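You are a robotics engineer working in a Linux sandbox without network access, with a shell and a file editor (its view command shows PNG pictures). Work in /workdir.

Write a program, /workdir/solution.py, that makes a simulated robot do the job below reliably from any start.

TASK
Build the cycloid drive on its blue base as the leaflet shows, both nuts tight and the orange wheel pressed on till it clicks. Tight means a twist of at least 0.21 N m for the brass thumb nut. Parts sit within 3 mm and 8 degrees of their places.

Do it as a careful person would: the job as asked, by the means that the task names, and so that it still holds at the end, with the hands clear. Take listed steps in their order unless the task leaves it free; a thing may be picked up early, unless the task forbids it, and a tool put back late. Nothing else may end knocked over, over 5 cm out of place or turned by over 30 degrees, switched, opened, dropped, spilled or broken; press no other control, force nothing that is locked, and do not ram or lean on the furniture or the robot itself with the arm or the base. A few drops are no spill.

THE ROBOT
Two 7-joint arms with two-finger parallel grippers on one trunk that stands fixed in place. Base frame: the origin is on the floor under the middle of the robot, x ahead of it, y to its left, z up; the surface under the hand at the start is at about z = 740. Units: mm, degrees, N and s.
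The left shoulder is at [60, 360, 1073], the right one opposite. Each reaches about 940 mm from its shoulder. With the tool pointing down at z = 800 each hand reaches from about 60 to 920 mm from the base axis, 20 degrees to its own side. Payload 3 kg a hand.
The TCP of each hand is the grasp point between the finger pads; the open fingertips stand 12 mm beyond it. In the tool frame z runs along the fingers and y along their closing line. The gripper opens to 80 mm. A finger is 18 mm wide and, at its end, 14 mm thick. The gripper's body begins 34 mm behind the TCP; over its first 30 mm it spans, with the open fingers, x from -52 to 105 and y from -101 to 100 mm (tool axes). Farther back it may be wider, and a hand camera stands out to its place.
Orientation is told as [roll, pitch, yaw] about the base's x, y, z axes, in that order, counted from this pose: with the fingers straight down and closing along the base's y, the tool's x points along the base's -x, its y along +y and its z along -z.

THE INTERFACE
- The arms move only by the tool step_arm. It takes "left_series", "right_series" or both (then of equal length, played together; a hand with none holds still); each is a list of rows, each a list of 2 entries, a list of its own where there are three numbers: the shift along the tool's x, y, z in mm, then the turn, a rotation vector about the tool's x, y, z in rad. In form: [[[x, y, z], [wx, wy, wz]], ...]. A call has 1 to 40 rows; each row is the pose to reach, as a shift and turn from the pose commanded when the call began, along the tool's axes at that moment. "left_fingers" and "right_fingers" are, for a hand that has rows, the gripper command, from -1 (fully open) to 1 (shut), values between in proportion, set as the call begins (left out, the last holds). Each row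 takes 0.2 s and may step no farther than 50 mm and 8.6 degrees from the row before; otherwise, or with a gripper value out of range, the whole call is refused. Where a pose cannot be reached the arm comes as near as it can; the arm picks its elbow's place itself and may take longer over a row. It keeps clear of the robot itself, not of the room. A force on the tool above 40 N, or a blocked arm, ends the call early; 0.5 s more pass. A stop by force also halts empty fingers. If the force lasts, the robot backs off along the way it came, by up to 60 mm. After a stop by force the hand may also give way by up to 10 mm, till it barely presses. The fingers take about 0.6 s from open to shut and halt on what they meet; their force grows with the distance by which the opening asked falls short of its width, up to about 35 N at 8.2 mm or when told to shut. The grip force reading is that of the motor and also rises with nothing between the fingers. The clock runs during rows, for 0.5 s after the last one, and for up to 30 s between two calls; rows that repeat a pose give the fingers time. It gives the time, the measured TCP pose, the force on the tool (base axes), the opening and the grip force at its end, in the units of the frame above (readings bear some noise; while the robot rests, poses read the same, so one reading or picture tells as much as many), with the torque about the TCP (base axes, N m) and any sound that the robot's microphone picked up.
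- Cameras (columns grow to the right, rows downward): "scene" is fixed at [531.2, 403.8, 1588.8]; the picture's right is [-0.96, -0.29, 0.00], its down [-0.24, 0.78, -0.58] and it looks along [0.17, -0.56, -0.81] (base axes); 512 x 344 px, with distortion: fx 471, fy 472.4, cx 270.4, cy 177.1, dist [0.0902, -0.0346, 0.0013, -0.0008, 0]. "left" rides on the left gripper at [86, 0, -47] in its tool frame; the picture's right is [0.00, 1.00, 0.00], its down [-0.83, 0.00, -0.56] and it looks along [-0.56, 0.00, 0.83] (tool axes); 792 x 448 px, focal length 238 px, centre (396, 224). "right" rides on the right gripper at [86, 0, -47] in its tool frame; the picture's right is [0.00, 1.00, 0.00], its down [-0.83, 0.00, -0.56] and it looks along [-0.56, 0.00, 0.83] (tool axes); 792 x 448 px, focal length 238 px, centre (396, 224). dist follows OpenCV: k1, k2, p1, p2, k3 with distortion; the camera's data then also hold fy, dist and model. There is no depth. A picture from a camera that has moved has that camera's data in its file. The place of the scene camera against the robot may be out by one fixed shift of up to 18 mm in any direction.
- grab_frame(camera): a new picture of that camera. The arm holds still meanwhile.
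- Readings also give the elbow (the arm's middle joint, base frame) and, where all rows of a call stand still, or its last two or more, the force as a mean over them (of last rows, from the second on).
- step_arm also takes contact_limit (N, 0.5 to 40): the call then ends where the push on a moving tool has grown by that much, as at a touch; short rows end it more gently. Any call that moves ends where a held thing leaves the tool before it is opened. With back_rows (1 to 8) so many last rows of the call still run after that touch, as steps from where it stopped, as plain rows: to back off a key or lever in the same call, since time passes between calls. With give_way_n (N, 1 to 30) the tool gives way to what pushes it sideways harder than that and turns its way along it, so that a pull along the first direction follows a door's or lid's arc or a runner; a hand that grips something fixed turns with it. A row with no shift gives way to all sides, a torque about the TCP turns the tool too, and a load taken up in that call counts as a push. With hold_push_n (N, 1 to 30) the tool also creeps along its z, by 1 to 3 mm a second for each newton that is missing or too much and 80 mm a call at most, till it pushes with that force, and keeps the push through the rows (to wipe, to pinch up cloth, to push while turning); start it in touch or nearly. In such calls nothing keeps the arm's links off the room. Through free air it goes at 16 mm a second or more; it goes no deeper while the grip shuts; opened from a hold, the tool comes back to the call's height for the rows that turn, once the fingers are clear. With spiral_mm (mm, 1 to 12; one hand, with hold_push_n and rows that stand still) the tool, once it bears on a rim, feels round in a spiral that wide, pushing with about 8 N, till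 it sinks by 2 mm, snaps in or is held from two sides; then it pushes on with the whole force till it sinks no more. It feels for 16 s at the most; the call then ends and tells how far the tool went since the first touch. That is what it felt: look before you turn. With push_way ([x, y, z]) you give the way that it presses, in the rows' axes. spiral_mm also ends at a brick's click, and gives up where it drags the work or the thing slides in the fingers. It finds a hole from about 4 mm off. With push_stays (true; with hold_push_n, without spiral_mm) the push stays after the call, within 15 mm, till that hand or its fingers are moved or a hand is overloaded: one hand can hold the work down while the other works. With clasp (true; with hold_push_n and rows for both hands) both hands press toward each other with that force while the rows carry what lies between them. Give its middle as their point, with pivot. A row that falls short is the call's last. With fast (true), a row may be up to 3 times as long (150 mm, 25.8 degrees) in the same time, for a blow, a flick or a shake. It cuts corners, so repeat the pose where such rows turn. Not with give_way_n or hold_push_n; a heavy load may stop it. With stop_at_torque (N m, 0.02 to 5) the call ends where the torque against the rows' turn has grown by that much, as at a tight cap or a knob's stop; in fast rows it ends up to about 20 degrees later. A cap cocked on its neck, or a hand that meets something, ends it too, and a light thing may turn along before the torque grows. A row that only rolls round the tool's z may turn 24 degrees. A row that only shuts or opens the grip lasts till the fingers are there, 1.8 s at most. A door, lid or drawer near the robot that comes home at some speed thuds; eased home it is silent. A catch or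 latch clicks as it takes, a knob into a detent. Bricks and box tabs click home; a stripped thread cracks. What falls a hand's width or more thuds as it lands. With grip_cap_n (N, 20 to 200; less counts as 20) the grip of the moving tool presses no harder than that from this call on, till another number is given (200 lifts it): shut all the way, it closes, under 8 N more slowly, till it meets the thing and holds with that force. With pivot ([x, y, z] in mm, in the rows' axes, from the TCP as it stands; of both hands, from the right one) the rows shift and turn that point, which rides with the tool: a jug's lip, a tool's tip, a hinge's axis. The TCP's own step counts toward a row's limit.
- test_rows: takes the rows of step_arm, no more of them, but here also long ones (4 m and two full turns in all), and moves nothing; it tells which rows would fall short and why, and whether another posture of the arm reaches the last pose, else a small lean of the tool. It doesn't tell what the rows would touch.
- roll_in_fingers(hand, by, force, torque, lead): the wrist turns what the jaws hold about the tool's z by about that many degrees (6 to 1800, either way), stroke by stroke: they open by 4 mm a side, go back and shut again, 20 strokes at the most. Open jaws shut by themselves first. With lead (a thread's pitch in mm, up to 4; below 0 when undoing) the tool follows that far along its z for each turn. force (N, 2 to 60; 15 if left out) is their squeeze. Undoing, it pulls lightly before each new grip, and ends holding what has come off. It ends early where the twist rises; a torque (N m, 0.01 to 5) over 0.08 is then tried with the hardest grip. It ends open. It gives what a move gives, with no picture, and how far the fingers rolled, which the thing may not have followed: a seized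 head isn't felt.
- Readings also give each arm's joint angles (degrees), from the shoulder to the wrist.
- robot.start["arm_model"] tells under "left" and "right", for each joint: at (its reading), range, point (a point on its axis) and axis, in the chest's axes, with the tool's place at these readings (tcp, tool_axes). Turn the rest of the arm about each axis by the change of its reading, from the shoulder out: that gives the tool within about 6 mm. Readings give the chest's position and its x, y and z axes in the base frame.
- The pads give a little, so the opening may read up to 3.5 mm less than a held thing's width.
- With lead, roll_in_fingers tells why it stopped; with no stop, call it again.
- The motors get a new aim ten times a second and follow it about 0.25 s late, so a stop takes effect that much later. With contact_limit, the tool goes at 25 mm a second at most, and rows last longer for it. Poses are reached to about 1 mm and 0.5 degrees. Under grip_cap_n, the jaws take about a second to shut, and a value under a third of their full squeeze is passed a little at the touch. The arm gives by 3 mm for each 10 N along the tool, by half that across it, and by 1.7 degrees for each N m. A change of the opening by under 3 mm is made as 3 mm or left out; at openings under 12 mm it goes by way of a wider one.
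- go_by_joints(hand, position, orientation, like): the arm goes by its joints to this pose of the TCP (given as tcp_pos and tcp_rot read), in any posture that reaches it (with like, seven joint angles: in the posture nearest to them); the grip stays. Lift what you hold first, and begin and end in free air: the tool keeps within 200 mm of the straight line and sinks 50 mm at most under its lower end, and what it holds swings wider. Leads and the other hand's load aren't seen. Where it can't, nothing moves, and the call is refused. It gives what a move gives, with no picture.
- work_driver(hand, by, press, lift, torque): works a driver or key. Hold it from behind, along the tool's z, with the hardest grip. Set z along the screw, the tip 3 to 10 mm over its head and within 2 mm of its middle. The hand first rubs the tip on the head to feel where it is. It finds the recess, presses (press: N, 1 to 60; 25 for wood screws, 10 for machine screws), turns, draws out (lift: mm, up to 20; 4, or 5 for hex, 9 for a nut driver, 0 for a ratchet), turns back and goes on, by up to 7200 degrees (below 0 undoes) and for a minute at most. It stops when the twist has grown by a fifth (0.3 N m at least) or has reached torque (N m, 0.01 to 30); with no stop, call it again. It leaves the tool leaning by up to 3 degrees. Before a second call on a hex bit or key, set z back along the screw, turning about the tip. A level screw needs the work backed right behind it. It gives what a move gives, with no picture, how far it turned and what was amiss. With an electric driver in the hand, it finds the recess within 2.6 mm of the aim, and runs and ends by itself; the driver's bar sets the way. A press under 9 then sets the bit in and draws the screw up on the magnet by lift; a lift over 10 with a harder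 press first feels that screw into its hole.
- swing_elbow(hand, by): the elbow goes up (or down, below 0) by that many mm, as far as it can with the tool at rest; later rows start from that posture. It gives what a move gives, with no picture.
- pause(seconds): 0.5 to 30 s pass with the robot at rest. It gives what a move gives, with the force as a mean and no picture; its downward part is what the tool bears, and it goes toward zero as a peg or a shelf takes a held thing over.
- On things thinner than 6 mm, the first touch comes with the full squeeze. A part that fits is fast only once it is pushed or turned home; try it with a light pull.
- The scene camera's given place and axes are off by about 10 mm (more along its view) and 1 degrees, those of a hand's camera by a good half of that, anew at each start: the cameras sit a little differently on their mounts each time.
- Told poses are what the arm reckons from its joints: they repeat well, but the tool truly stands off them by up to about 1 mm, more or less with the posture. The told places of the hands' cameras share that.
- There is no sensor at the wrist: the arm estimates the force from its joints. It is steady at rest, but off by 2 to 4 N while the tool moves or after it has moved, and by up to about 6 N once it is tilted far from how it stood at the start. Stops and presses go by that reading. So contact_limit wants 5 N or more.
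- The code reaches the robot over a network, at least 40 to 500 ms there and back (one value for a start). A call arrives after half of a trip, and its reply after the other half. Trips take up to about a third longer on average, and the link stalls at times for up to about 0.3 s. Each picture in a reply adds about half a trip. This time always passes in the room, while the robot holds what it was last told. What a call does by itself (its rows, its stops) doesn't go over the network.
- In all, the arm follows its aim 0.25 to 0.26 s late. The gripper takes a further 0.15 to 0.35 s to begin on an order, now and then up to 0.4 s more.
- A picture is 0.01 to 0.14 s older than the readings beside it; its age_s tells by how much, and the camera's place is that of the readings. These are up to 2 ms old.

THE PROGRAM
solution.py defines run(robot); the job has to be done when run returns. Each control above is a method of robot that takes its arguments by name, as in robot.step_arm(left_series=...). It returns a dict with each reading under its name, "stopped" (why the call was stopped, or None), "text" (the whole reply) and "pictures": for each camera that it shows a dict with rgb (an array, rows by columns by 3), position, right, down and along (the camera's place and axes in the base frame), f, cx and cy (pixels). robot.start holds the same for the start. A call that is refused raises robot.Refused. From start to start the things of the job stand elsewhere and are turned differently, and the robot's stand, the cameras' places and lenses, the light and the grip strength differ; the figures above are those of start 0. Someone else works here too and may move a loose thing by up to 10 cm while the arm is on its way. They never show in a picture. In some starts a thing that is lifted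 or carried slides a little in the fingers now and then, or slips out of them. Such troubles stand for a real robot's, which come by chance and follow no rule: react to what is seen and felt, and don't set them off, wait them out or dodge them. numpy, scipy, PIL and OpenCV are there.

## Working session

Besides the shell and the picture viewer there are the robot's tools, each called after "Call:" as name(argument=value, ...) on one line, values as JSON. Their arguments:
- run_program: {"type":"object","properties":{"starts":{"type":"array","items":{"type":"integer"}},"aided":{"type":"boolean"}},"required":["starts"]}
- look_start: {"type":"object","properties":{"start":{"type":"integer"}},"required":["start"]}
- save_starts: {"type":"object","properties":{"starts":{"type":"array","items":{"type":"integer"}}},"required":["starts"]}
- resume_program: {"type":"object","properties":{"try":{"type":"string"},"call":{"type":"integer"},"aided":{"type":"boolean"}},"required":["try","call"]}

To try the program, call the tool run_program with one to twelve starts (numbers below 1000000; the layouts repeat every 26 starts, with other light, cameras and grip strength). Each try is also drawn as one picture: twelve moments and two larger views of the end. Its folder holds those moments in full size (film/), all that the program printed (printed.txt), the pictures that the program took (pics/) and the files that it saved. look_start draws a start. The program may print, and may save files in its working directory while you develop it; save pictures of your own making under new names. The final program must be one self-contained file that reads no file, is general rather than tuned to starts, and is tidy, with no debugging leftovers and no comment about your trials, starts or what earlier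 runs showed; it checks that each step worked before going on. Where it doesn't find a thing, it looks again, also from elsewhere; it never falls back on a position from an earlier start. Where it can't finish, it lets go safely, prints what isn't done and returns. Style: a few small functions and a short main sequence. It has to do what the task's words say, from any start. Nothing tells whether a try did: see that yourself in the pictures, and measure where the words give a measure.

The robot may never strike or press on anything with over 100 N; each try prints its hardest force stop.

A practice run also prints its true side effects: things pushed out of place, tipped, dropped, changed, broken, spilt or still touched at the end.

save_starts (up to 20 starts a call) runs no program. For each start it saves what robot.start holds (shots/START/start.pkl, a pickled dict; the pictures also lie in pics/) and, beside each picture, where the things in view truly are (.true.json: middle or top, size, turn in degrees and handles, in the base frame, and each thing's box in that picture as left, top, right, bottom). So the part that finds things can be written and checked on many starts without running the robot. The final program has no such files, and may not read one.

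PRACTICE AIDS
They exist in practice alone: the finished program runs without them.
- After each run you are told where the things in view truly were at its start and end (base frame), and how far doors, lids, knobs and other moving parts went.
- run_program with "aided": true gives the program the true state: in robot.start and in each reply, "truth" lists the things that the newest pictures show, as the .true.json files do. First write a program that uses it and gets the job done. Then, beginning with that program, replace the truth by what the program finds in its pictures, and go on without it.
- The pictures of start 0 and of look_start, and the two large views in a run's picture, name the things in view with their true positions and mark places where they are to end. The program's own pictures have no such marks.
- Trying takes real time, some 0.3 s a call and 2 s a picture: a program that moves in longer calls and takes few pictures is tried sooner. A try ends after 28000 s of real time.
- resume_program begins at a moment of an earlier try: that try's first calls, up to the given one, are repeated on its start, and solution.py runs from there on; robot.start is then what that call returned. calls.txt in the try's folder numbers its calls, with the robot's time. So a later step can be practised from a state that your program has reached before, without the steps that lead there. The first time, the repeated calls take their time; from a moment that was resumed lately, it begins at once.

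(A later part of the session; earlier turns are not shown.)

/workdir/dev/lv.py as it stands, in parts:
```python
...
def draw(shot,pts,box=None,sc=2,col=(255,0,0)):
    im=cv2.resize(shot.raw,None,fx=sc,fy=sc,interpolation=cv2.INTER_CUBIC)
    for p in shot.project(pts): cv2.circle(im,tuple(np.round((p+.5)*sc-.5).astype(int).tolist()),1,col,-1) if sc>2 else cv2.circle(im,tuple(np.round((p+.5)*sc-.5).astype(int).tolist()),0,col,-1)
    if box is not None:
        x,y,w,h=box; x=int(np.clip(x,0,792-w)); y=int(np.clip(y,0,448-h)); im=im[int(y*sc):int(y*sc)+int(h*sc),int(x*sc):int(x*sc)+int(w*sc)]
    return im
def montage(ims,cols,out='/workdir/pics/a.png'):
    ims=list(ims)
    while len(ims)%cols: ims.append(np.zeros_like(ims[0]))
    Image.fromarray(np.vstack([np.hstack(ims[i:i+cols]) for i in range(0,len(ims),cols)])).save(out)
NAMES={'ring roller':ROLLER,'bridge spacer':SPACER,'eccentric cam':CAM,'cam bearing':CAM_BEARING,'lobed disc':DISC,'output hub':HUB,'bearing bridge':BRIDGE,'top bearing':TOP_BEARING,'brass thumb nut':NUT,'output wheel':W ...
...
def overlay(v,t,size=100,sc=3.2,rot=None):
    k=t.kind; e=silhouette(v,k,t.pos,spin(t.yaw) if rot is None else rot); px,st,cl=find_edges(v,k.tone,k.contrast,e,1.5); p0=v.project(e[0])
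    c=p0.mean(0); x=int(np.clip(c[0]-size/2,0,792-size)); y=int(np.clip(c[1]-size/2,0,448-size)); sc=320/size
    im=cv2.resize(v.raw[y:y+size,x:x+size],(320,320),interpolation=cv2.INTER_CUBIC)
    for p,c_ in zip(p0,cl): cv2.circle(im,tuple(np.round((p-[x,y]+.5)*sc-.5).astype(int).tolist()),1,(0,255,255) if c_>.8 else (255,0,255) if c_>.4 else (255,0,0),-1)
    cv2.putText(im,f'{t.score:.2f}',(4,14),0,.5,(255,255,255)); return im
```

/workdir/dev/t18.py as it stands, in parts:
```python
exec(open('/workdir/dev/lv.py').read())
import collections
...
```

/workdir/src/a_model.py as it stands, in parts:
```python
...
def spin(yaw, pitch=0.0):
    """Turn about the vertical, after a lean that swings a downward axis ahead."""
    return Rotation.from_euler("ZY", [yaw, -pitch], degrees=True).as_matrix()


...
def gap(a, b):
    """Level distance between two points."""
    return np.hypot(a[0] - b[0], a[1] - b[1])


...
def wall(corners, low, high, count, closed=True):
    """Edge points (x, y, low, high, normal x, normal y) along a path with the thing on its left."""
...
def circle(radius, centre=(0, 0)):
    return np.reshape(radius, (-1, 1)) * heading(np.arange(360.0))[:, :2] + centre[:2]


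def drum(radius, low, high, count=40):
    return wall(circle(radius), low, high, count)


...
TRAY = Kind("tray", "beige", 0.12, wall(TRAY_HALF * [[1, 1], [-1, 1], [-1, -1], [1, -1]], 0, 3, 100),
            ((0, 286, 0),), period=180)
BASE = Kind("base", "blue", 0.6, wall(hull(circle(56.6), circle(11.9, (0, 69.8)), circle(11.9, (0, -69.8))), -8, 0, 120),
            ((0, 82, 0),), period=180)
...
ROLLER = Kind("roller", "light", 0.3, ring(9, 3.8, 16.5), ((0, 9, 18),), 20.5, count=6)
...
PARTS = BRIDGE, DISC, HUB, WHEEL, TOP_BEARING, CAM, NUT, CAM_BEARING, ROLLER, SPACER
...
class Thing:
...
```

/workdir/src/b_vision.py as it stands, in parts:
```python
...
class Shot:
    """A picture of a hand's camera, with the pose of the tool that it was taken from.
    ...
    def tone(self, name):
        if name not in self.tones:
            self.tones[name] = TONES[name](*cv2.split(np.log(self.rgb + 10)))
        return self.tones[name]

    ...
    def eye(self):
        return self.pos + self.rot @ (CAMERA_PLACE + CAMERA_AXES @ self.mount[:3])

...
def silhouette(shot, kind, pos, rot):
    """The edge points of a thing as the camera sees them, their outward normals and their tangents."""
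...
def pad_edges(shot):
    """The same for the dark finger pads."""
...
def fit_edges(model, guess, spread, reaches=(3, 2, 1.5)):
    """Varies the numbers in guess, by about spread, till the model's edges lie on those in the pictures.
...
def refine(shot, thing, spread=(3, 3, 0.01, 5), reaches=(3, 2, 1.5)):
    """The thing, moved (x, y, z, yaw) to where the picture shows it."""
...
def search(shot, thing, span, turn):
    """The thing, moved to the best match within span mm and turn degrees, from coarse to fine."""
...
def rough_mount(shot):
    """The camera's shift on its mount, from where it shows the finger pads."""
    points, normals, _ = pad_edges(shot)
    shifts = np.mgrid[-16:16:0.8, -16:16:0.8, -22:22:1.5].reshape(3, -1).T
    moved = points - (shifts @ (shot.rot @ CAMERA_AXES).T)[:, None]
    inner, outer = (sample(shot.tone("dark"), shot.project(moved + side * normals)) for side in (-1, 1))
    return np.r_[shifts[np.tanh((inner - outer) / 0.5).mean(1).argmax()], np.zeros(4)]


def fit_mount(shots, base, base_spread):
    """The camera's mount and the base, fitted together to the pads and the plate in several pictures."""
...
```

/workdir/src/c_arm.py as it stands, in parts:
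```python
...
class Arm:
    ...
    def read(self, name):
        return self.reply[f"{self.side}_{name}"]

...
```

```bash
cd /workdir && grep '^#' runs/015_start3/log.txt | cut -c1-170 | head -130; ls runs/015_start3/pics | head -12
```

```text
# kit <base [ 792.35 -174.1   796.  ] 1.0 s0.74> <tray [739.76 -84.21 746.  ] 0.2 s0.50>
# mount right [-2.08 -2.87 -6.4  -0.42  0.67  0.48  0.09] <base [ 790.05 -175.11  795.71] 0.0 s0.73>
# new <bridge [ 640.55 -175.56  755.71] -90.1 s0.95>
# new <lobed disc [ 820.61 -376.24  745.71] -21.1 s0.96>
# new <hub [ 715.73 -374.32  745.71] 0.0 s0.93>
# new <top bearing [ 761.71 -301.07  745.71] 0.0 s1.00>
# new <cam [735.82 -39.39 745.71] 0.0 s0.97>
# new <nut [670.43 -50.87 745.71] 0.0 s0.95>
# new <nut [630.68  -1.12 745.71] 0.0 s0.94>
# new <roller [794.33 -38.78 745.71] 0.0 s1.00>
# new <roller [847.14  13.74 745.71] 0.0 s1.00>
# new <roller [794.92  66.22 745.71] 0.0 s0.99>
# new <roller [794.55  13.55 745.71] 0.0 s0.99>
# new <roller [847.   -38.51 745.71] 0.0 s0.97>
# new <roller [847.45  66.48 745.71] 0.0 s0.97>
# new <cam bearing [635.28  59.87 745.71] 0.0 s1.00>
# new <spacer [734.97  12.82 745.71] 0.0 s1.00>
# new <spacer [735.03  64.7  745.71] 0.0 s1.00>
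# MOUNT cam [3.45 0.   0.  ]
# plan right <cam [735.82 -39.39 745.71] 0.0 s0.97> [ 793.5  -175.11  795.71] 0 -12.00 -11.99 4.12
# close <cam [735.05 -39.23 745.71] -0.7 s0.94> [-0.77  0.16  0.  ]
# hold <cam [ 792.98 -174.63  886.42] -0.7 s0.80> [-0.39  0.02 -0.09] 0.00
# base <base [ 790.2  -175.45  795.7 ] -0.2 s0.73> [ 0.15 -0.34 -0.01]
# insert 0 0.20 [0.32 0.03 0.2 ]
# base <base [ 790.29 -175.36  795.74] -0.2 s0.72> [0.1  0.09 0.03]
# seated <cam [ 794.04 -175.3   795.93] -0.2 s1.00> [0.3  0.07 0.21] 0.00
# MOUNT cam bearing [3.45 0.07 0.  ]
# plan right <cam bearing [635.28  59.87 745.71] 0.0 s1.00> [ 793.74 -175.31  795.72] 0 -6.00 0.00 0.28
# close <cam bearing [634.82  60.08 745.71] 0.0 s1.00> [-0.47  0.21  0.  ]
# hold <cam bearing [ 793.44 -175.64  886.78] 6.1 s1.00> [-0.22 -0.04  0.67] 0.00
# base <base [ 790.38 -175.33  795.44] 0.1 s0.72> [ 0.09  0.03 -0.28]
# insert 0 -0.22 [ 0.03  0.16 -0.22]
# base <base [ 790.31 -175.15  795.66] -0.1 s0.74> [-0.07  0.18  0.03]
# seated <cam bearing [ 794.01 -175.11  795.82] -0.1 s0.98> [ 0.26 -0.02  0.18] 0.00
# MOUNT roller [46.  0.  0.]
# plan right <roller [794.33 -38.78 745.71] 0.0 s1.00> [ 836.31 -175.21  795.64] 8 42.00 0.00 9.68
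# close <roller [793.11 -39.23 745.71] 0.0 s0.98> [-1.21 -0.46  0.  ]
# hold <roller [ 836.74 -175.09  881.15] -41.7 s0.54> [ 0.03 -0.09  1.14] 0.00
# base <base [ 790.29 -175.07  795.81] -0.0 s0.68> [-0.01  0.08  0.17]
# insert 0 -0.68 [-0.58  0.1  -0.68]
# base <base [ 790.   -175.08  795.88] 0.1 s0.67> [-0.3  -0.    0.19]
# seated <roller [ 835.58 -175.03  796.12] 0.1 s0.95> [-0.42  0.    0.36] 0.00
# MOUNT roller [23.   39.84  0.  ]
# plan right <roller [794.55  13.55 745.71] 0.0 s0.99> [ 812.96 -135.22  795.75] 16 0.00 96.00 21.76
# close <roller [792.83  12.6  745.71] 0.0 s0.98> [-1.73 -0.95  0.  ]
# hold <roller [ 812.34 -134.3   881.71] 96.0 s0.51> [ 0.02 -0.45  2.3 ] 0.00
# base <base [ 790.05 -174.62  795.88] -0.0 s0.47> [0.05 0.45 0.13]
# insert 0 1.62 [ 0.52 -0.67  1.62]
# base <base [ 790.1  -175.15  795.99] -0.1 s0.43> [ 0.05 -0.53  0.2 ]
# seated <roller [ 813.28 -135.5   796.26] -0.1 s0.75> [ 0.12 -0.16  0.41] 0.00
# MOUNT roller [ 23.   -39.84  -0.  ]
# plan left <roller [794.92  66.22 745.71] 0.0 s0.99> [695.26  60.64 745.71] -4 -162.00 0.00 10.66
# mount left [ -0.92   1.51 -13.76  -0.08   0.57   0.24   0.1 ] <base [ 789.71 -174.46  795.69] -0.0 s0.73>
# close <roller [793.57  65.62 745.71] 0.0 s1.00> [-1.35 -0.6   0.  ]
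# new <roller [ 643.29 -174.71  745.71] 0.0 s0.76>
# plan left <roller [793.57  65.62 745.71] 0.0 s0.99> [695.26  60.64 745.71] -4 -162.00 0.00 7.24
# close <roller [793.7   65.53 745.71] 0.0 s1.00> [ 0.13 -0.09  0.  ]
# plan right <roller [695.26  60.64 745.71] 162.2 s0.00> [ 813.04 -215.02  795.85] 0 -42.00 -72.00 4.32
# close <roller [696.63  60.25 745.71] 162.2 s0.99> [ 1.37 -0.39  0.  ]
# hold <roller [ 812.56 -215.49  881.52] 132.2 s0.66> [-0.07 -0.04  0.51] 0.00
# base <base [ 790.08 -175.04  795.83] -0.0 s0.54> [-0.01  0.1  -0.02]
# insert 0 -0.13 [ 0.23 -0.16 -0.13]
# base <base [ 790.08 -175.    796.  ] 0.0 s0.52> [-0.    0.05  0.16]
# seated <roller [ 813.36 -214.47  796.78] 0.0 s0.76> [0.28 0.36 0.88] 0.00
# MOUNT roller [-23.    39.84   0.  ]
# plan right <roller [847.   -38.51 745.71] 0.0 s0.97> [759.59 -35.14 745.71] -24 204.00 114.00 36.87
# close <roller [845.17 -38.84 745.71] 0.0 s0.99> [-1.83 -0.33  0.  ]
# plan right <roller [759.59 -35.14 745.71] -90.2 s0.00> [ 767.08 -135.16  795.89] 0 54.00 -6.00 2.74
# close <roller [759.54 -34.85 745.71] -90.2 s0.99> [-0.05  0.29  0.  ]
# hold <roller [ 767.4  -136.21  882.3 ] -150.4 s0.61> [-0.06 -0.19  1.09] 0.00
# base <base [ 789.82 -175.32  795.81] -0.0 s0.55> [-0.27 -0.33 -0.08]
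# insert 0 -0.96 [-0.04  0.44 -0.96]
# base <base [ 790.09 -174.84  795.92] 0.0 s0.56> [0.27 0.49 0.05]
# seated <roller [ 766.74 -134.78  797.08] 0.0 s0.87> [-0.34  0.22  1.2 ] 0.00
# MOUNT roller [-23.   -39.84  -0.  ]
# plan left <roller [847.14  13.74 745.71] 0.0 s1.00> [759.59 -35.14 745.71] -24 -198.00 -186.00 41.66
# close <roller [845.29  12.89 745.71] 0.0 s0.92> [-1.85 -0.85  0.  ]
# plan right <roller [759.59 -35.14 745.71] 11.7 s0.00> [ 767.1  -214.68  795.88] 0 -24.00 6.00 1.39
# close <roller [758.91 -34.93 745.71] 11.7 s0.99> [-0.68  0.21  0.  ]
# hold <roller [ 765.52 -215.5   883.5 ] 41.6 s0.61> [-0.08 -0.24  1.59] 0.00
# base <base [ 789.64 -175.66  796.02] 0.0 s0.59> [-0.45 -0.82  0.14]
# insert 0 0.38 [0.13 0.15 0.38]
# base <base [ 790.02 -175.09  796.11] -0.2 s0.59> [0.38 0.57 0.18]
# seated <roller [ 766.54 -215.11  797.04] -0.2 s0.93> [-0.36 -0.25  1.06] 0.00
# MOUNT roller [-46.   0.   0.]
# plan left <roller [847.45  66.48 745.71] 0.0 s0.97> [759.59 -35.14 745.71] -20 -198.00 -192.00 32.29
# close <roller [845.32  64.87 745.71] 0.0 s1.00> [-2.13 -1.62  0.  ]
# plan right <roller [759.59 -35.14 745.71] 6.0 s0.00> [ 744.02 -174.95  795.98] 0 -24.00 0.00 0.96
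# close <roller [759.01 -35.16 745.71] 6.0 s0.99> [-0.58 -0.02  0.  ]
# hold <roller [ 744.43 -175.12  882.09] 29.7 s0.73> [-0.1  -0.22  0.28] 0.00
# base <base [ 789.96 -175.16  795.91] 0.0 s0.48> [-0.06 -0.07 -0.07]
# insert 0 -0.15 [ 0.26 -0.12 -0.15]
# base <base [ 790.22 -175.44  795.97] -0.1 s0.50> [ 0.26 -0.28  0.01]
# seated <roller [ 743.9  -175.37  796.9 ] -0.1 s0.91> [-0.32  0.02  0.94] 0.00
# MOUNT lobed disc [3.45 0.04 0.  ]
# plan None
# new <bridge [ 640.28 -175.27  755.71] -89.8 s0.95>
# new <lobed disc [ 820.93 -375.65  745.71] -20.7 s0.96>
# new <hub [ 715.97 -374.15  745.71] 0.0 s0.92>
# new <top bearing [ 762.08 -300.64  745.71] 0.0 s0.98>
# new <nut [669.93 -50.12 745.71] 0.0 s0.96>
# new <nut [629.9   -0.22 745.71] 0.0 s0.93>
# new <spacer [734.99  12.42 745.71] 0.0 s1.00>
# new <spacer [734.99  64.26 745.71] 0.0 s1.00>
# plan None
# new <bridge [ 640.5  -175.25  755.71] -89.9 s0.95>
# new <lobed disc [ 820.93 -375.69  745.71] -21.0 s0.96>
# new <hub [ 716.19 -374.15  745.71] 0.0 s0.93>
# new <top bearing [ 762.21 -300.53  745.71] 0.0 s1.00>
# new <nut [670.13 -50.21 745.71] 0.0 s0.96>
# new <nut [630.14  -0.3  745.71] 0.0 s0.93>
# new <spacer [734.38  64.95 745.71] 0.0 s1.00>
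# new <spacer [734.36  13.09 745.71] 0.0 s1.00>
# plan None
000_left.json
000_left.png
000_right.json
000_right.png
000_scene.json
000_scene.png
003_right.json
003_right.png
006_right.json
006_right.png
009_right.json
009_right.png
```

```bash
cd /workdir && head -12 runs/015_start8/calls.txt | cut -c1-150; ls runs/015_start8/pics | grep png | tr '\n' ' '; grep -c shot runs/015_start8/log.txt; grep -h ' take ' runs/015_start*/log.txt | awk '{print $(NF-1), $NF}' | tr '\n' ';'; cat runs/015_start8/pics/003_right.json
```

```text
1 2.6 s step_arm
2 4.4 s step_arm
3 4.5 s grab_frame
4 8.6 s step_arm
5 8.7 s grab_frame
6 10.8 s step_arm
7 10.9 s grab_frame
8 13.6 s step_arm
9 13.8 s grab_frame
10 16.1 s step_arm
11 16.2 s grab_frame
12 23.8 s step_arm
000_left.png 000_right.png 000_scene.png 003_right.png 006_right.png 008_right.png 011_right.png 013_right.png 016_right.png 018_right.png 021_right.png 023_right.png 026_right.png 028_right.png 031_right.png 035_right.png 042_right.png 045_right.png 048_right.png 056_right.png 058_right.png 062_right.png 069_right.png 072_right.png 076_right.png 083_right.png 086_right.png 089_right.png 098_right.png 100_right.png 27
18.9 35.0;31.0 35.1;16.4 34.5;16.4 35.1;17.1 34.9;16.4 34.5;16.4 34.8;14.9 34.9;17.1 34.6;17.1 34.8;16.7 35.5;16.7 35.2;16.4 35.1;19.1 30.5;31.0 30.9;17.1 31.5;17.1 31.1;16.5 31.0;16.5 31.0;16.8 31.0;17.1 31.3;16.5 31.7;17.1 31.5;16.5 31.7;17.1 31.0;the me'];{"position": [554.4, -179.4, 1049.3], "right": [0.0018, 1.0, -0.0009], "down": [0.8261, -0.001, 0.5636], "along": [0.5636, -0.0018, -0.8261], "f": 237.9, "cx": 396.0, "cy": 224.0, "age_s": 0.018}
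```

```bash
cd /workdir && cat >> dev/lv.py <<'EOF'
def load(run):
    import json
    run=run if run.startswith('runs') else 'runs/'+run
    S=pickle.load(open(run+'/shots.pkl','rb')); F=[f for f in sorted(glob.glob(run+'/pics/*.png'),key=lambda f:int(f.split('/')[-1].split('_')[0])) if '/000_' not in f]; F=F[len(F)-len(S):]
    class Lazy:
        def __len__(self): return len(S)
        def __getitem__(self,i):
            d=S[i]; j=json.load(open(F[i][:-3]+'json')); j['rgb']=np.array(Image.open(F[i]).convert('RGB'))
            s=Shot(j,d['pos'],d['rot'],d['opening'],d['mount']); s.raw=j['rgb']; s.d=d; s.truth=d['truth']; return s
    L=Lazy(); L.S=S; return L
KIND={k.name:k for k in PARTS}
EOF
cat > dev/t24.py <<'EOF'
exec(open('/workdir/dev/lv.py').read())
ims=[]
for s,y0 in ((0,-125),(8,-275)):
    v=load(f'015_start{s}')[0]; v.mount=rough_mount(v); print(v.mount)
    t=Thing(TRAY,np.array([735.,y0,746])); t=refine(v,t,(5,5,.01,1),(5,3,2)); print(t.pos,t.score)
    ims.append(draw(v,silhouette(v,TRAY,t.pos,spin(t.yaw))[0],sc=1,col=(255,0,0)))
    b=v.tone('beige'); ims.append(np.repeat(np.clip((b+.1)*400,0,255).astype(np.uint8)[...,None],3,2))
montage(ims,2)
EOF
python dev/t24.py
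```

```text
[ 1.6  0.  -5.5  0.   0.   0.   0. ]
[ 735.65 -125.84  746.  ] 0.8441291
[ -2.4   3.2 -10.    0.    0.    0.    0. ]
[ 736.29 -274.8   746.  ] 0.73842883
```

View /workdir/pics/a.png

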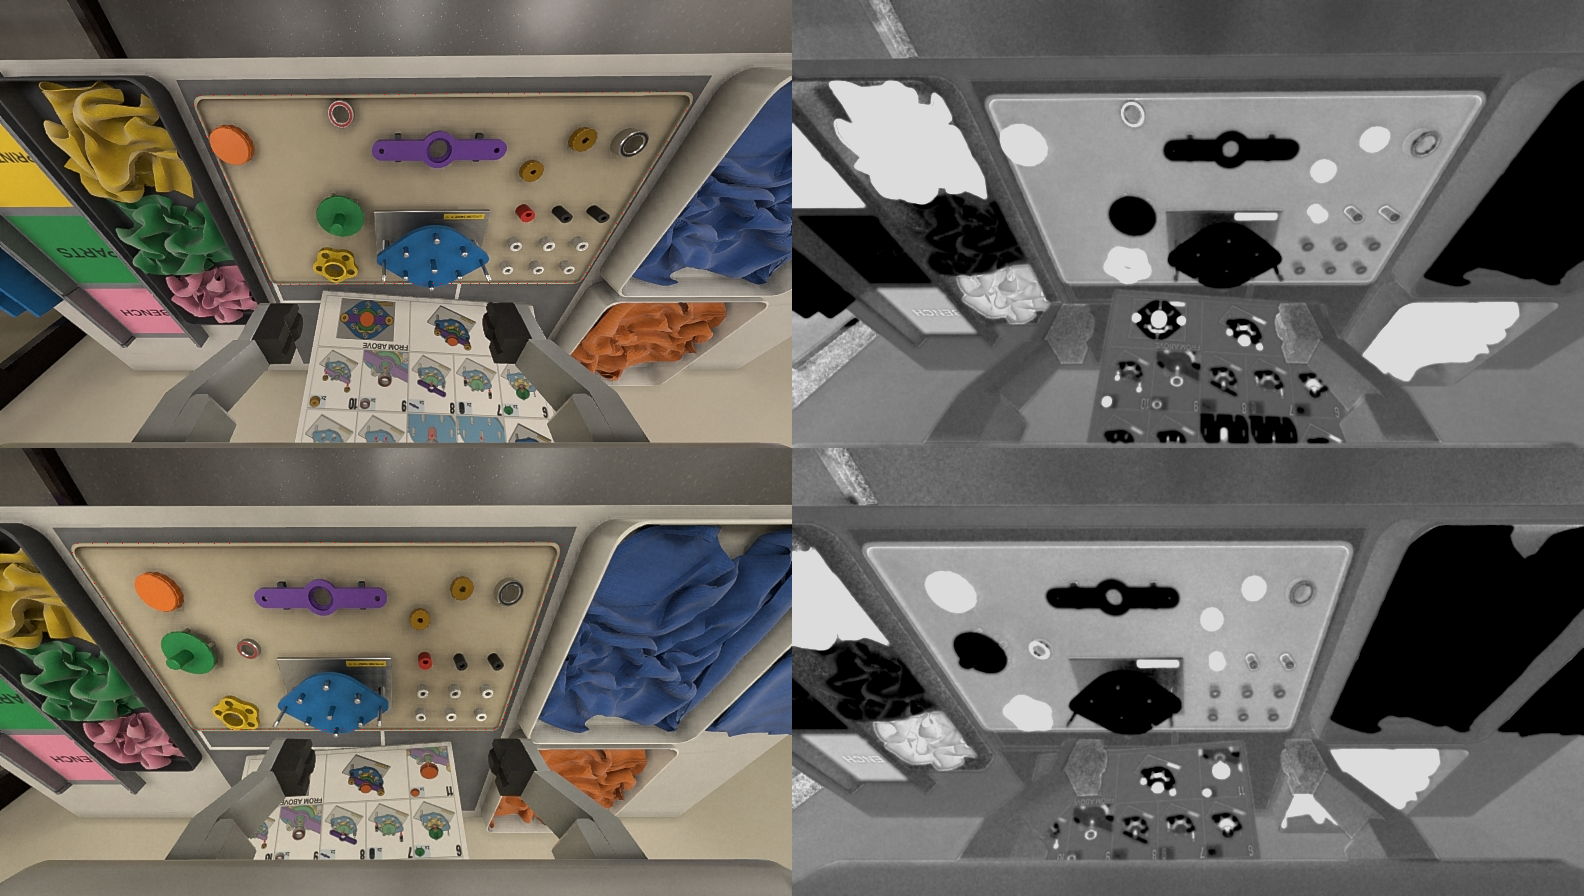

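```bash
cd /workdir && cat > dev/t24.py <<'EOF'
exec(open('/workdir/dev/lv.py').read())
L=load('015_start8'); shots=[L[i] for i in range(1,5)]
m0=rough_mount(shots[0]); print(m0,[rough_mount(s) for s in shots]); shots[0].mount=m0
b=Thing(BASE,np.array([790.85,-275.42,796.]),0.3); b=refine(shots[0],search(shots[0],b,12,3)); print(b.pos,b.yaw,b.score)
m,b2=fit_mount(shots,b,(4,4,4,2)); print(m,b2.pos,b2.yaw,b2.score)
ims=[]
for s in shots:
    s.mount=m
    ims.append(draw(s,np.vstack([silhouette(s,BASE,b2.pos,spin(b2.yaw))[0],pad_edges(s)[0]]),box=(200,100,400,320),sc=2))
montage(ims,2)
print(pickle.load(open('dev/cal12.pkl','rb'))[8])
EOF
python dev/t24.py
```

```text
[ 0.  0. -1.  0.  0.  0.  0.] [array([ 0.,  0., -1.,  0.,  0.,  0.,  0.]), array([0. , 0.8, 0.5, 0. , 0. , 0. , 0. ]), array([0. , 0.8, 0.5, 0. , 0. , 0. , 0. ]), array([ 0.,  0., -1.,  0.,  0.,  0.,  0.])]
[ 782.28 -277.23  796.  ] -4.754855274761605 0.31596857
[-0.16 -0.79 -3.6   0.04 -0.68  1.17  0.  ] [ 790.33 -275.31  788.28] -1.3930500679436024 0.5404976
(array([ -2.86,   3.99, -10.54,   0.29,   0.13,   0.08,   0.27]), array([ 789.21, -276.11,  796.3 ]), np.float64(-0.018028562368031326), array([ -0.75,   2.83, -12.14,   0.25,  -0.17,   0.04,   0.21]))
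```

View /workdir/pics/a.png

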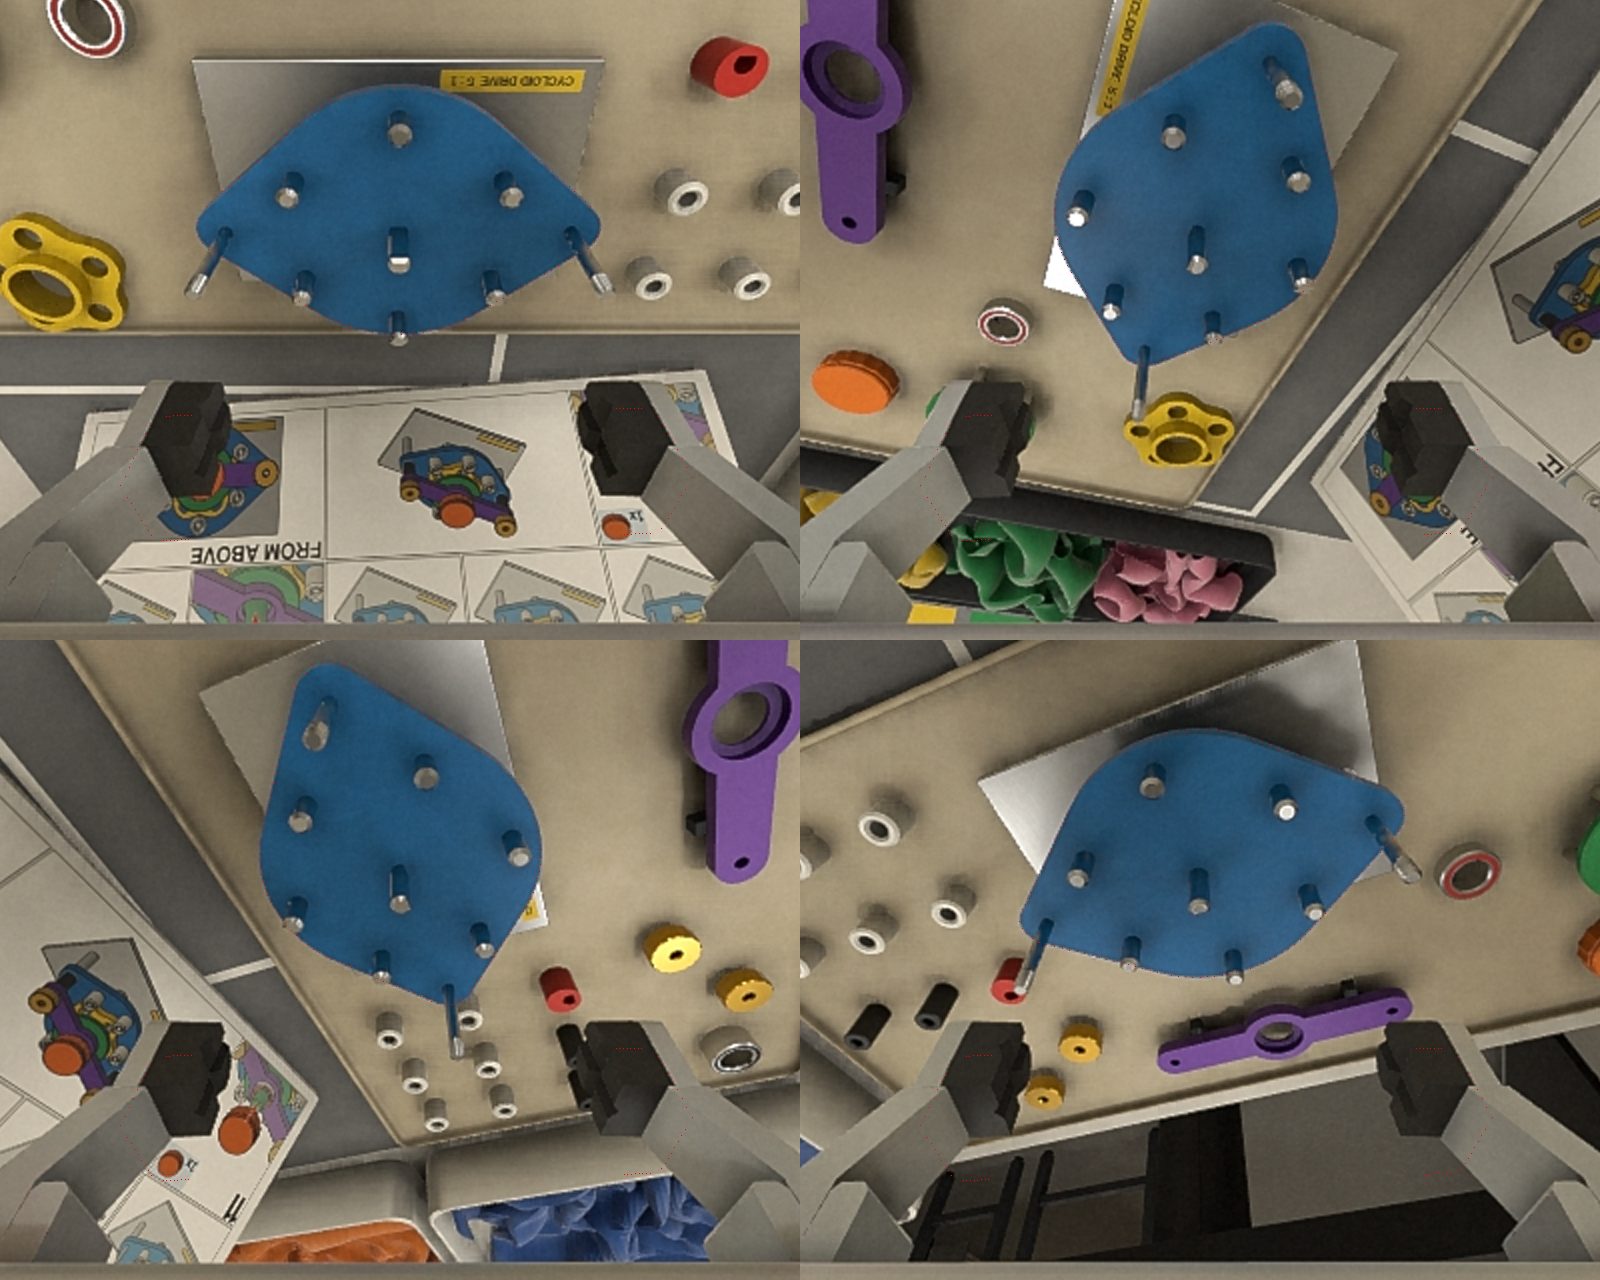

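```bash
cd /workdir && python - <<'EOF'
p='src/b_vision.py'; s=open(p).read()
s=s.replace("return np.r_[shifts[np.tanh((inner - outer) / 0.5).mean(1).argmax()], np.zeros(4)]","return shot.mount + np.r_[shifts[np.tanh((inner - outer) / 0.5).mean(1).argmax()], np.zeros(4)]")
open(p,'w').write(s)
EOF
cat > dev/t25.py <<'EOF'
exec(open('/workdir/dev/lv.py').read())
import sys
INV={v.name:k for k,v in NAMES.items()}
ims=[]
for run in sys.argv[2:]:
  L=load(run)
  for i,d in enumerate(L.S):
    if d['held'] and d['held'][0] in sys.argv[1].split(','):
        v=L[i]; k=KIND[d['held'][0]]; t=Thing(k,d['held'][1],d['held'][2])
        tr=[x for x in v.truth or [] if x['name']==INV[k.name] and gap(x['centre'],t.pos)<25 and x['centre'][2]>850]
        print(run,i,k.name,[(np.array(x['centre'])-t.pos,x['size'],x['yaw']) for x in tr],round(t.yaw))
        ims.append(overlay(v,t,int(60+k.radius*5)))
montage(ims[:20],5)
EOF
python dev/t25.py roller,cam 015_start3 015_start0
```

```text
015_start3 14 cam [(array([-0.37, -0.27,  9.49]), [20.0, 20.0, 19.0], -90.0)] -1
015_start3 20 roller [(array([0.29, 0.  , 9.99]), [18.0, 17.0, 18.0], -133.0)] -42
015_start3 23 roller [(array([ 0.1 , -0.63,  9.59]), [18.0, 17.0, 18.0], 6.0)] 96
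015_start3 30 roller [(array([ 0.39, -0.45,  9.99]), [18.0, 17.0, 18.0], 42.0)] 132
015_start3 34 roller [(array([0.51, 0.03, 9.79]), [18.0, 17.0, 18.0], 120.0)] -150
015_start3 38 roller [(array([ 0.42,  0.25, 10.09]), [18.0, 17.0, 18.0], -48.0)] 42
015_start3 42 roller [(array([ 0.48, -0.1 ,  9.19]), [18.0, 17.0, 18.0], -61.0)] 30
015_start0 13 cam [(array([ 0.2 ,  1.44, 10.76]), [20.0, 20.0, 19.0], -90.0)] -1
015_start0 20 roller [(array([ 0.18,  1.2 , 10.16]), [18.0, 17.0, 18.0], -138.0)] -48
015_start0 28 roller [(array([-0.22,  2.04, 10.06]), [18.0, 17.0, 18.0], 126.0)] 216
015_start0 33 roller [(array([ 0.09,  1.87, 11.26]), [18.0, 17.0, 18.0], -174.0)] -84
015_start0 36 roller [] -6
015_start0 45 roller [(array([-0.56,  1.25, 11.36]), [18.0, 17.0, 18.0], -89.0)] 0
015_start0 47 roller [(array([-0.16,  0.9 , 10.56]), [18.0, 17.0, 18.0], -87.0)] 0
015_start0 49 roller [(array([-0.16,  0.86,  9.86]), [18.0, 17.0, 18.0], -85.0)] 0
015_start0 51 roller [(array([ 0.  ,  1.47, 10.66]), [18.0, 17.0, 18.0], -79.0)] 0
```

View /workdir/pics/a.png

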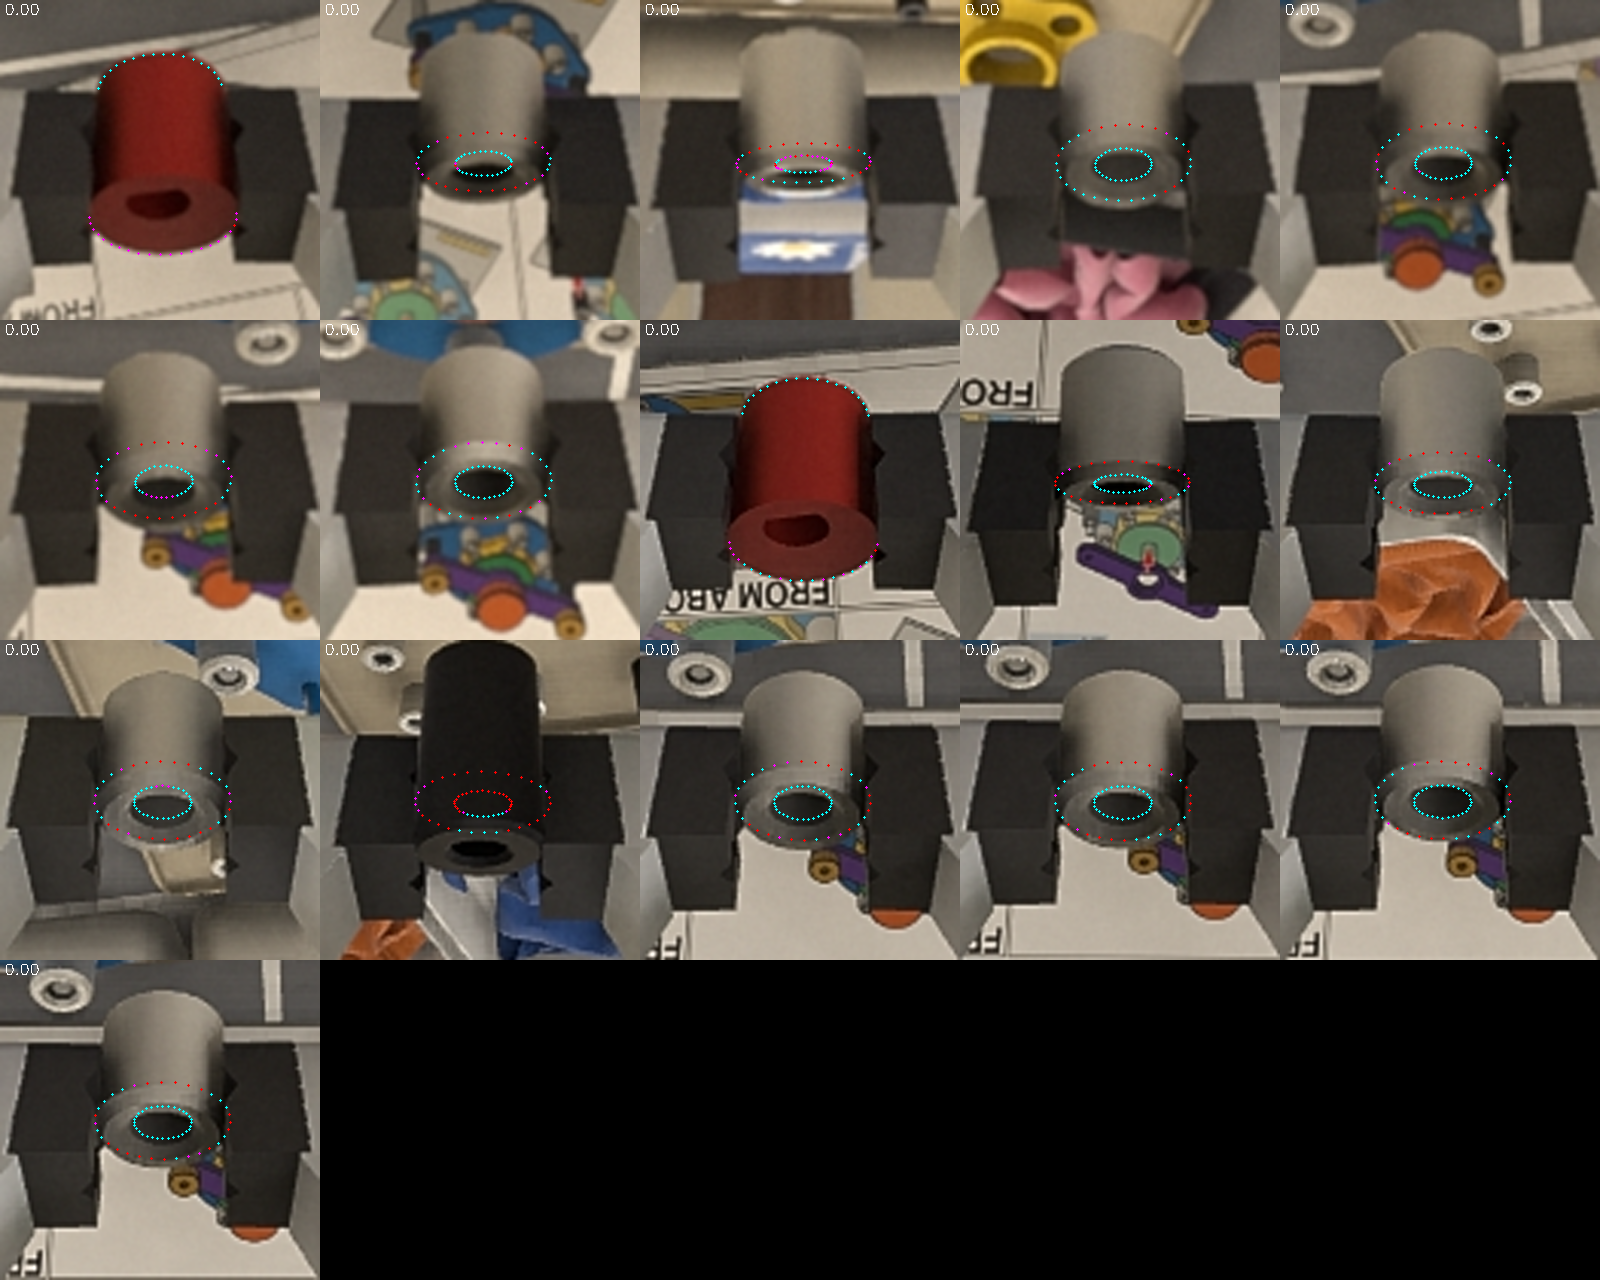

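```bash
cd /workdir && cat > dev/t26.py <<'EOF'
exec(open('/workdir/dev/lv.py').read())
# joint fit of ring shape over many views with free xy per thing
for run,y0,idx in (('015_start3',-175,range(5,22)),('015_start0',-125,range(5,24))):
    L=load(run); V=[L[i] for i in idx]; V=[v for v in V if v.d['side']=='right' and not v.d['held']]
    P=[np.array([x,y0+y-(1.3 if y0==-125 else 0)]) for x in (845,) for y in (136,188,240)]+[np.array([793,y0+240.])]
    z=745.8 if y0==-175 else 745.2
    use=[(v,j) for v in V for j,p in enumerate(P) if refine(v,search(v,Thing(ROLLER,np.r_[p,z]),4,0)).score>0.9]
    def model(x):
        k=replace(ROLLER,edges=np.vstack([drum(x[0],x[1],x[1],32),wall(circle(x[2])[::-1],x[3],x[3],32)]))
        return [(v,k.tone,k.contrast,silhouette(v,k,np.r_[x[4+2*j:6+2*j],z],np.eye(3))) for v,j in use]
    x,s=fit_edges(model,np.r_[9,16.5,3.8,16.5,np.ravel(P)],np.r_[1,2,1,2,np.ones(8)*2]); print(len(use),x[:4],x[4:]-np.ravel(P),s)
EOF
python dev/t26.py; grep -A45 'MOUNT roller \[23' runs/015_start3/log.txt | head -24 | cut -c1-220
```

```text
51 [ 9.07 17.12  3.82 17.24] [-0.03 -0.28  0.08 -0.26  0.07 -0.29  0.03 -0.37] 0.9017504
53 [ 9.02 16.48  4.   16.52] [ 0.12 -0.22  0.47  0.08  0.49  0.38  0.31 -1.  ] 0.93329215
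# MOUNT roller [23.   39.84  0.  ]
# plan right <roller [794.55  13.55 745.71] 0.0 s0.99> [ 812.96 -135.22  795.75] 16 0.00 96.00 21.76
70 140.5 r travel 4 {'fast': 1, 'fingers': 0.3} [795.0, 12.4, 902.0] [0.0, -15.8, 0.2] F [1.2, -1.8, 0.7] Tz -0.06 o 29.0 0.1 
71 142.3 r look_closely 4  [794.4, 12.1, 828.4] [-0.1, -15.8, 0.2] F [0.5, -1.5, 0.7] Tz 0.11 o 29.0 0.1 
72 shot 22 look_closely
# close <roller [792.83  12.6  745.71] 0.0 s0.98> [-1.73 -0.95  0.  ]
73 145.3 r pick 4  [792.9, 13.3, 783.7] [-0.1, -15.8, 0.2] F [1.0, -2.5, 0.6] Tz 0.07 o 29.0 0.0 
74 148.1 r pick 5 {'contact': 9} [792.8, 12.9, 767.6] [0.0, -15.9, -0.3] F [1.2, -1.8, 0.3] Tz 0.1 o 29.0 0.1 
75 149.7 r take 1 {'fingers': 1.0} [792.8, 12.9, 767.6] [0.0, -15.9, -0.3] F [1.2, -2.0, 0.3] Tz 0.09 o 17.1 31.1 
76 151.7 r rise 5  [792.3, 13.2, 901.3] [0.0, -16.1, -0.3] F [1.6, -1.1, 0.1] Tz -0.03 o 17.1 31.1 
77 154.1 r travel 7 {'fast': 1} [811.9, -134.4, 901.3] [0.1, -16.0, 95.7] F [0.7, -2.2, 0.0] Tz 0.0 o 17.1 31.7 
78 shot 23 insert
# hold <roller [ 812.34 -134.3   881.71] 96.0 s0.51> [ 0.02 -0.45  2.3 ] 0.00
# base <base [ 790.05 -174.62  795.88] -0.0 s0.47> [0.05 0.45 0.13]
79 157.0 r insert 5  [813.2, -134.8, 837.4] [0.1, -16.0, 95.7] F [0.5, -1.3, -0.3] Tz -0.05 o 17.1 30.6 
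80 159.6 r insert 6 {'contact': 8} [813.5, -135.5, 817.0] [0.1, -16.0, 96.2] F [0.3, -2.7, 0.3] Tz 0.04 o 17.1 30.6 ["stopped in row 6 (right hand): the force on the tool changed by as much as was asked; the commanded po
81 161.1 r insert 3 {'hold_pu': 7} [813.6, -135.5, 817.0] [0.0, -16.0, 96.2] F [-4.2, -3.5, 8.7] Tz 0.05 o 17.1 31.4 
# insert 0 1.62 [ 0.52 -0.67  1.62]
82 163.1 r release 1 {'fingers': 0.35} [813.6, -135.5, 817.0] [0.1, -16.0, 96.2] F [0.6, -1.8, -0.5] Tz 0.07 o 26.1 0.0 
83 165.2 r rise 5  [813.1, -134.9, 897.4] [-0.1, -16.0, 96.2] F [1.4, -1.9, 1.1] Tz 0.11 o 26.1 0.1 
84 shot 24 seated
# base <base [ 790.1  -175.15  795.99] -0.1 s0.43> [ 0.05 -0.53  0.2 ]
# seated <roller [ 813.28 -135.5   796.26] -0.1 s0.75> [ 0.12 -0.16  0.41] 0.00
# MOUNT roller [ 23.   -39.84  -0.  ]
```

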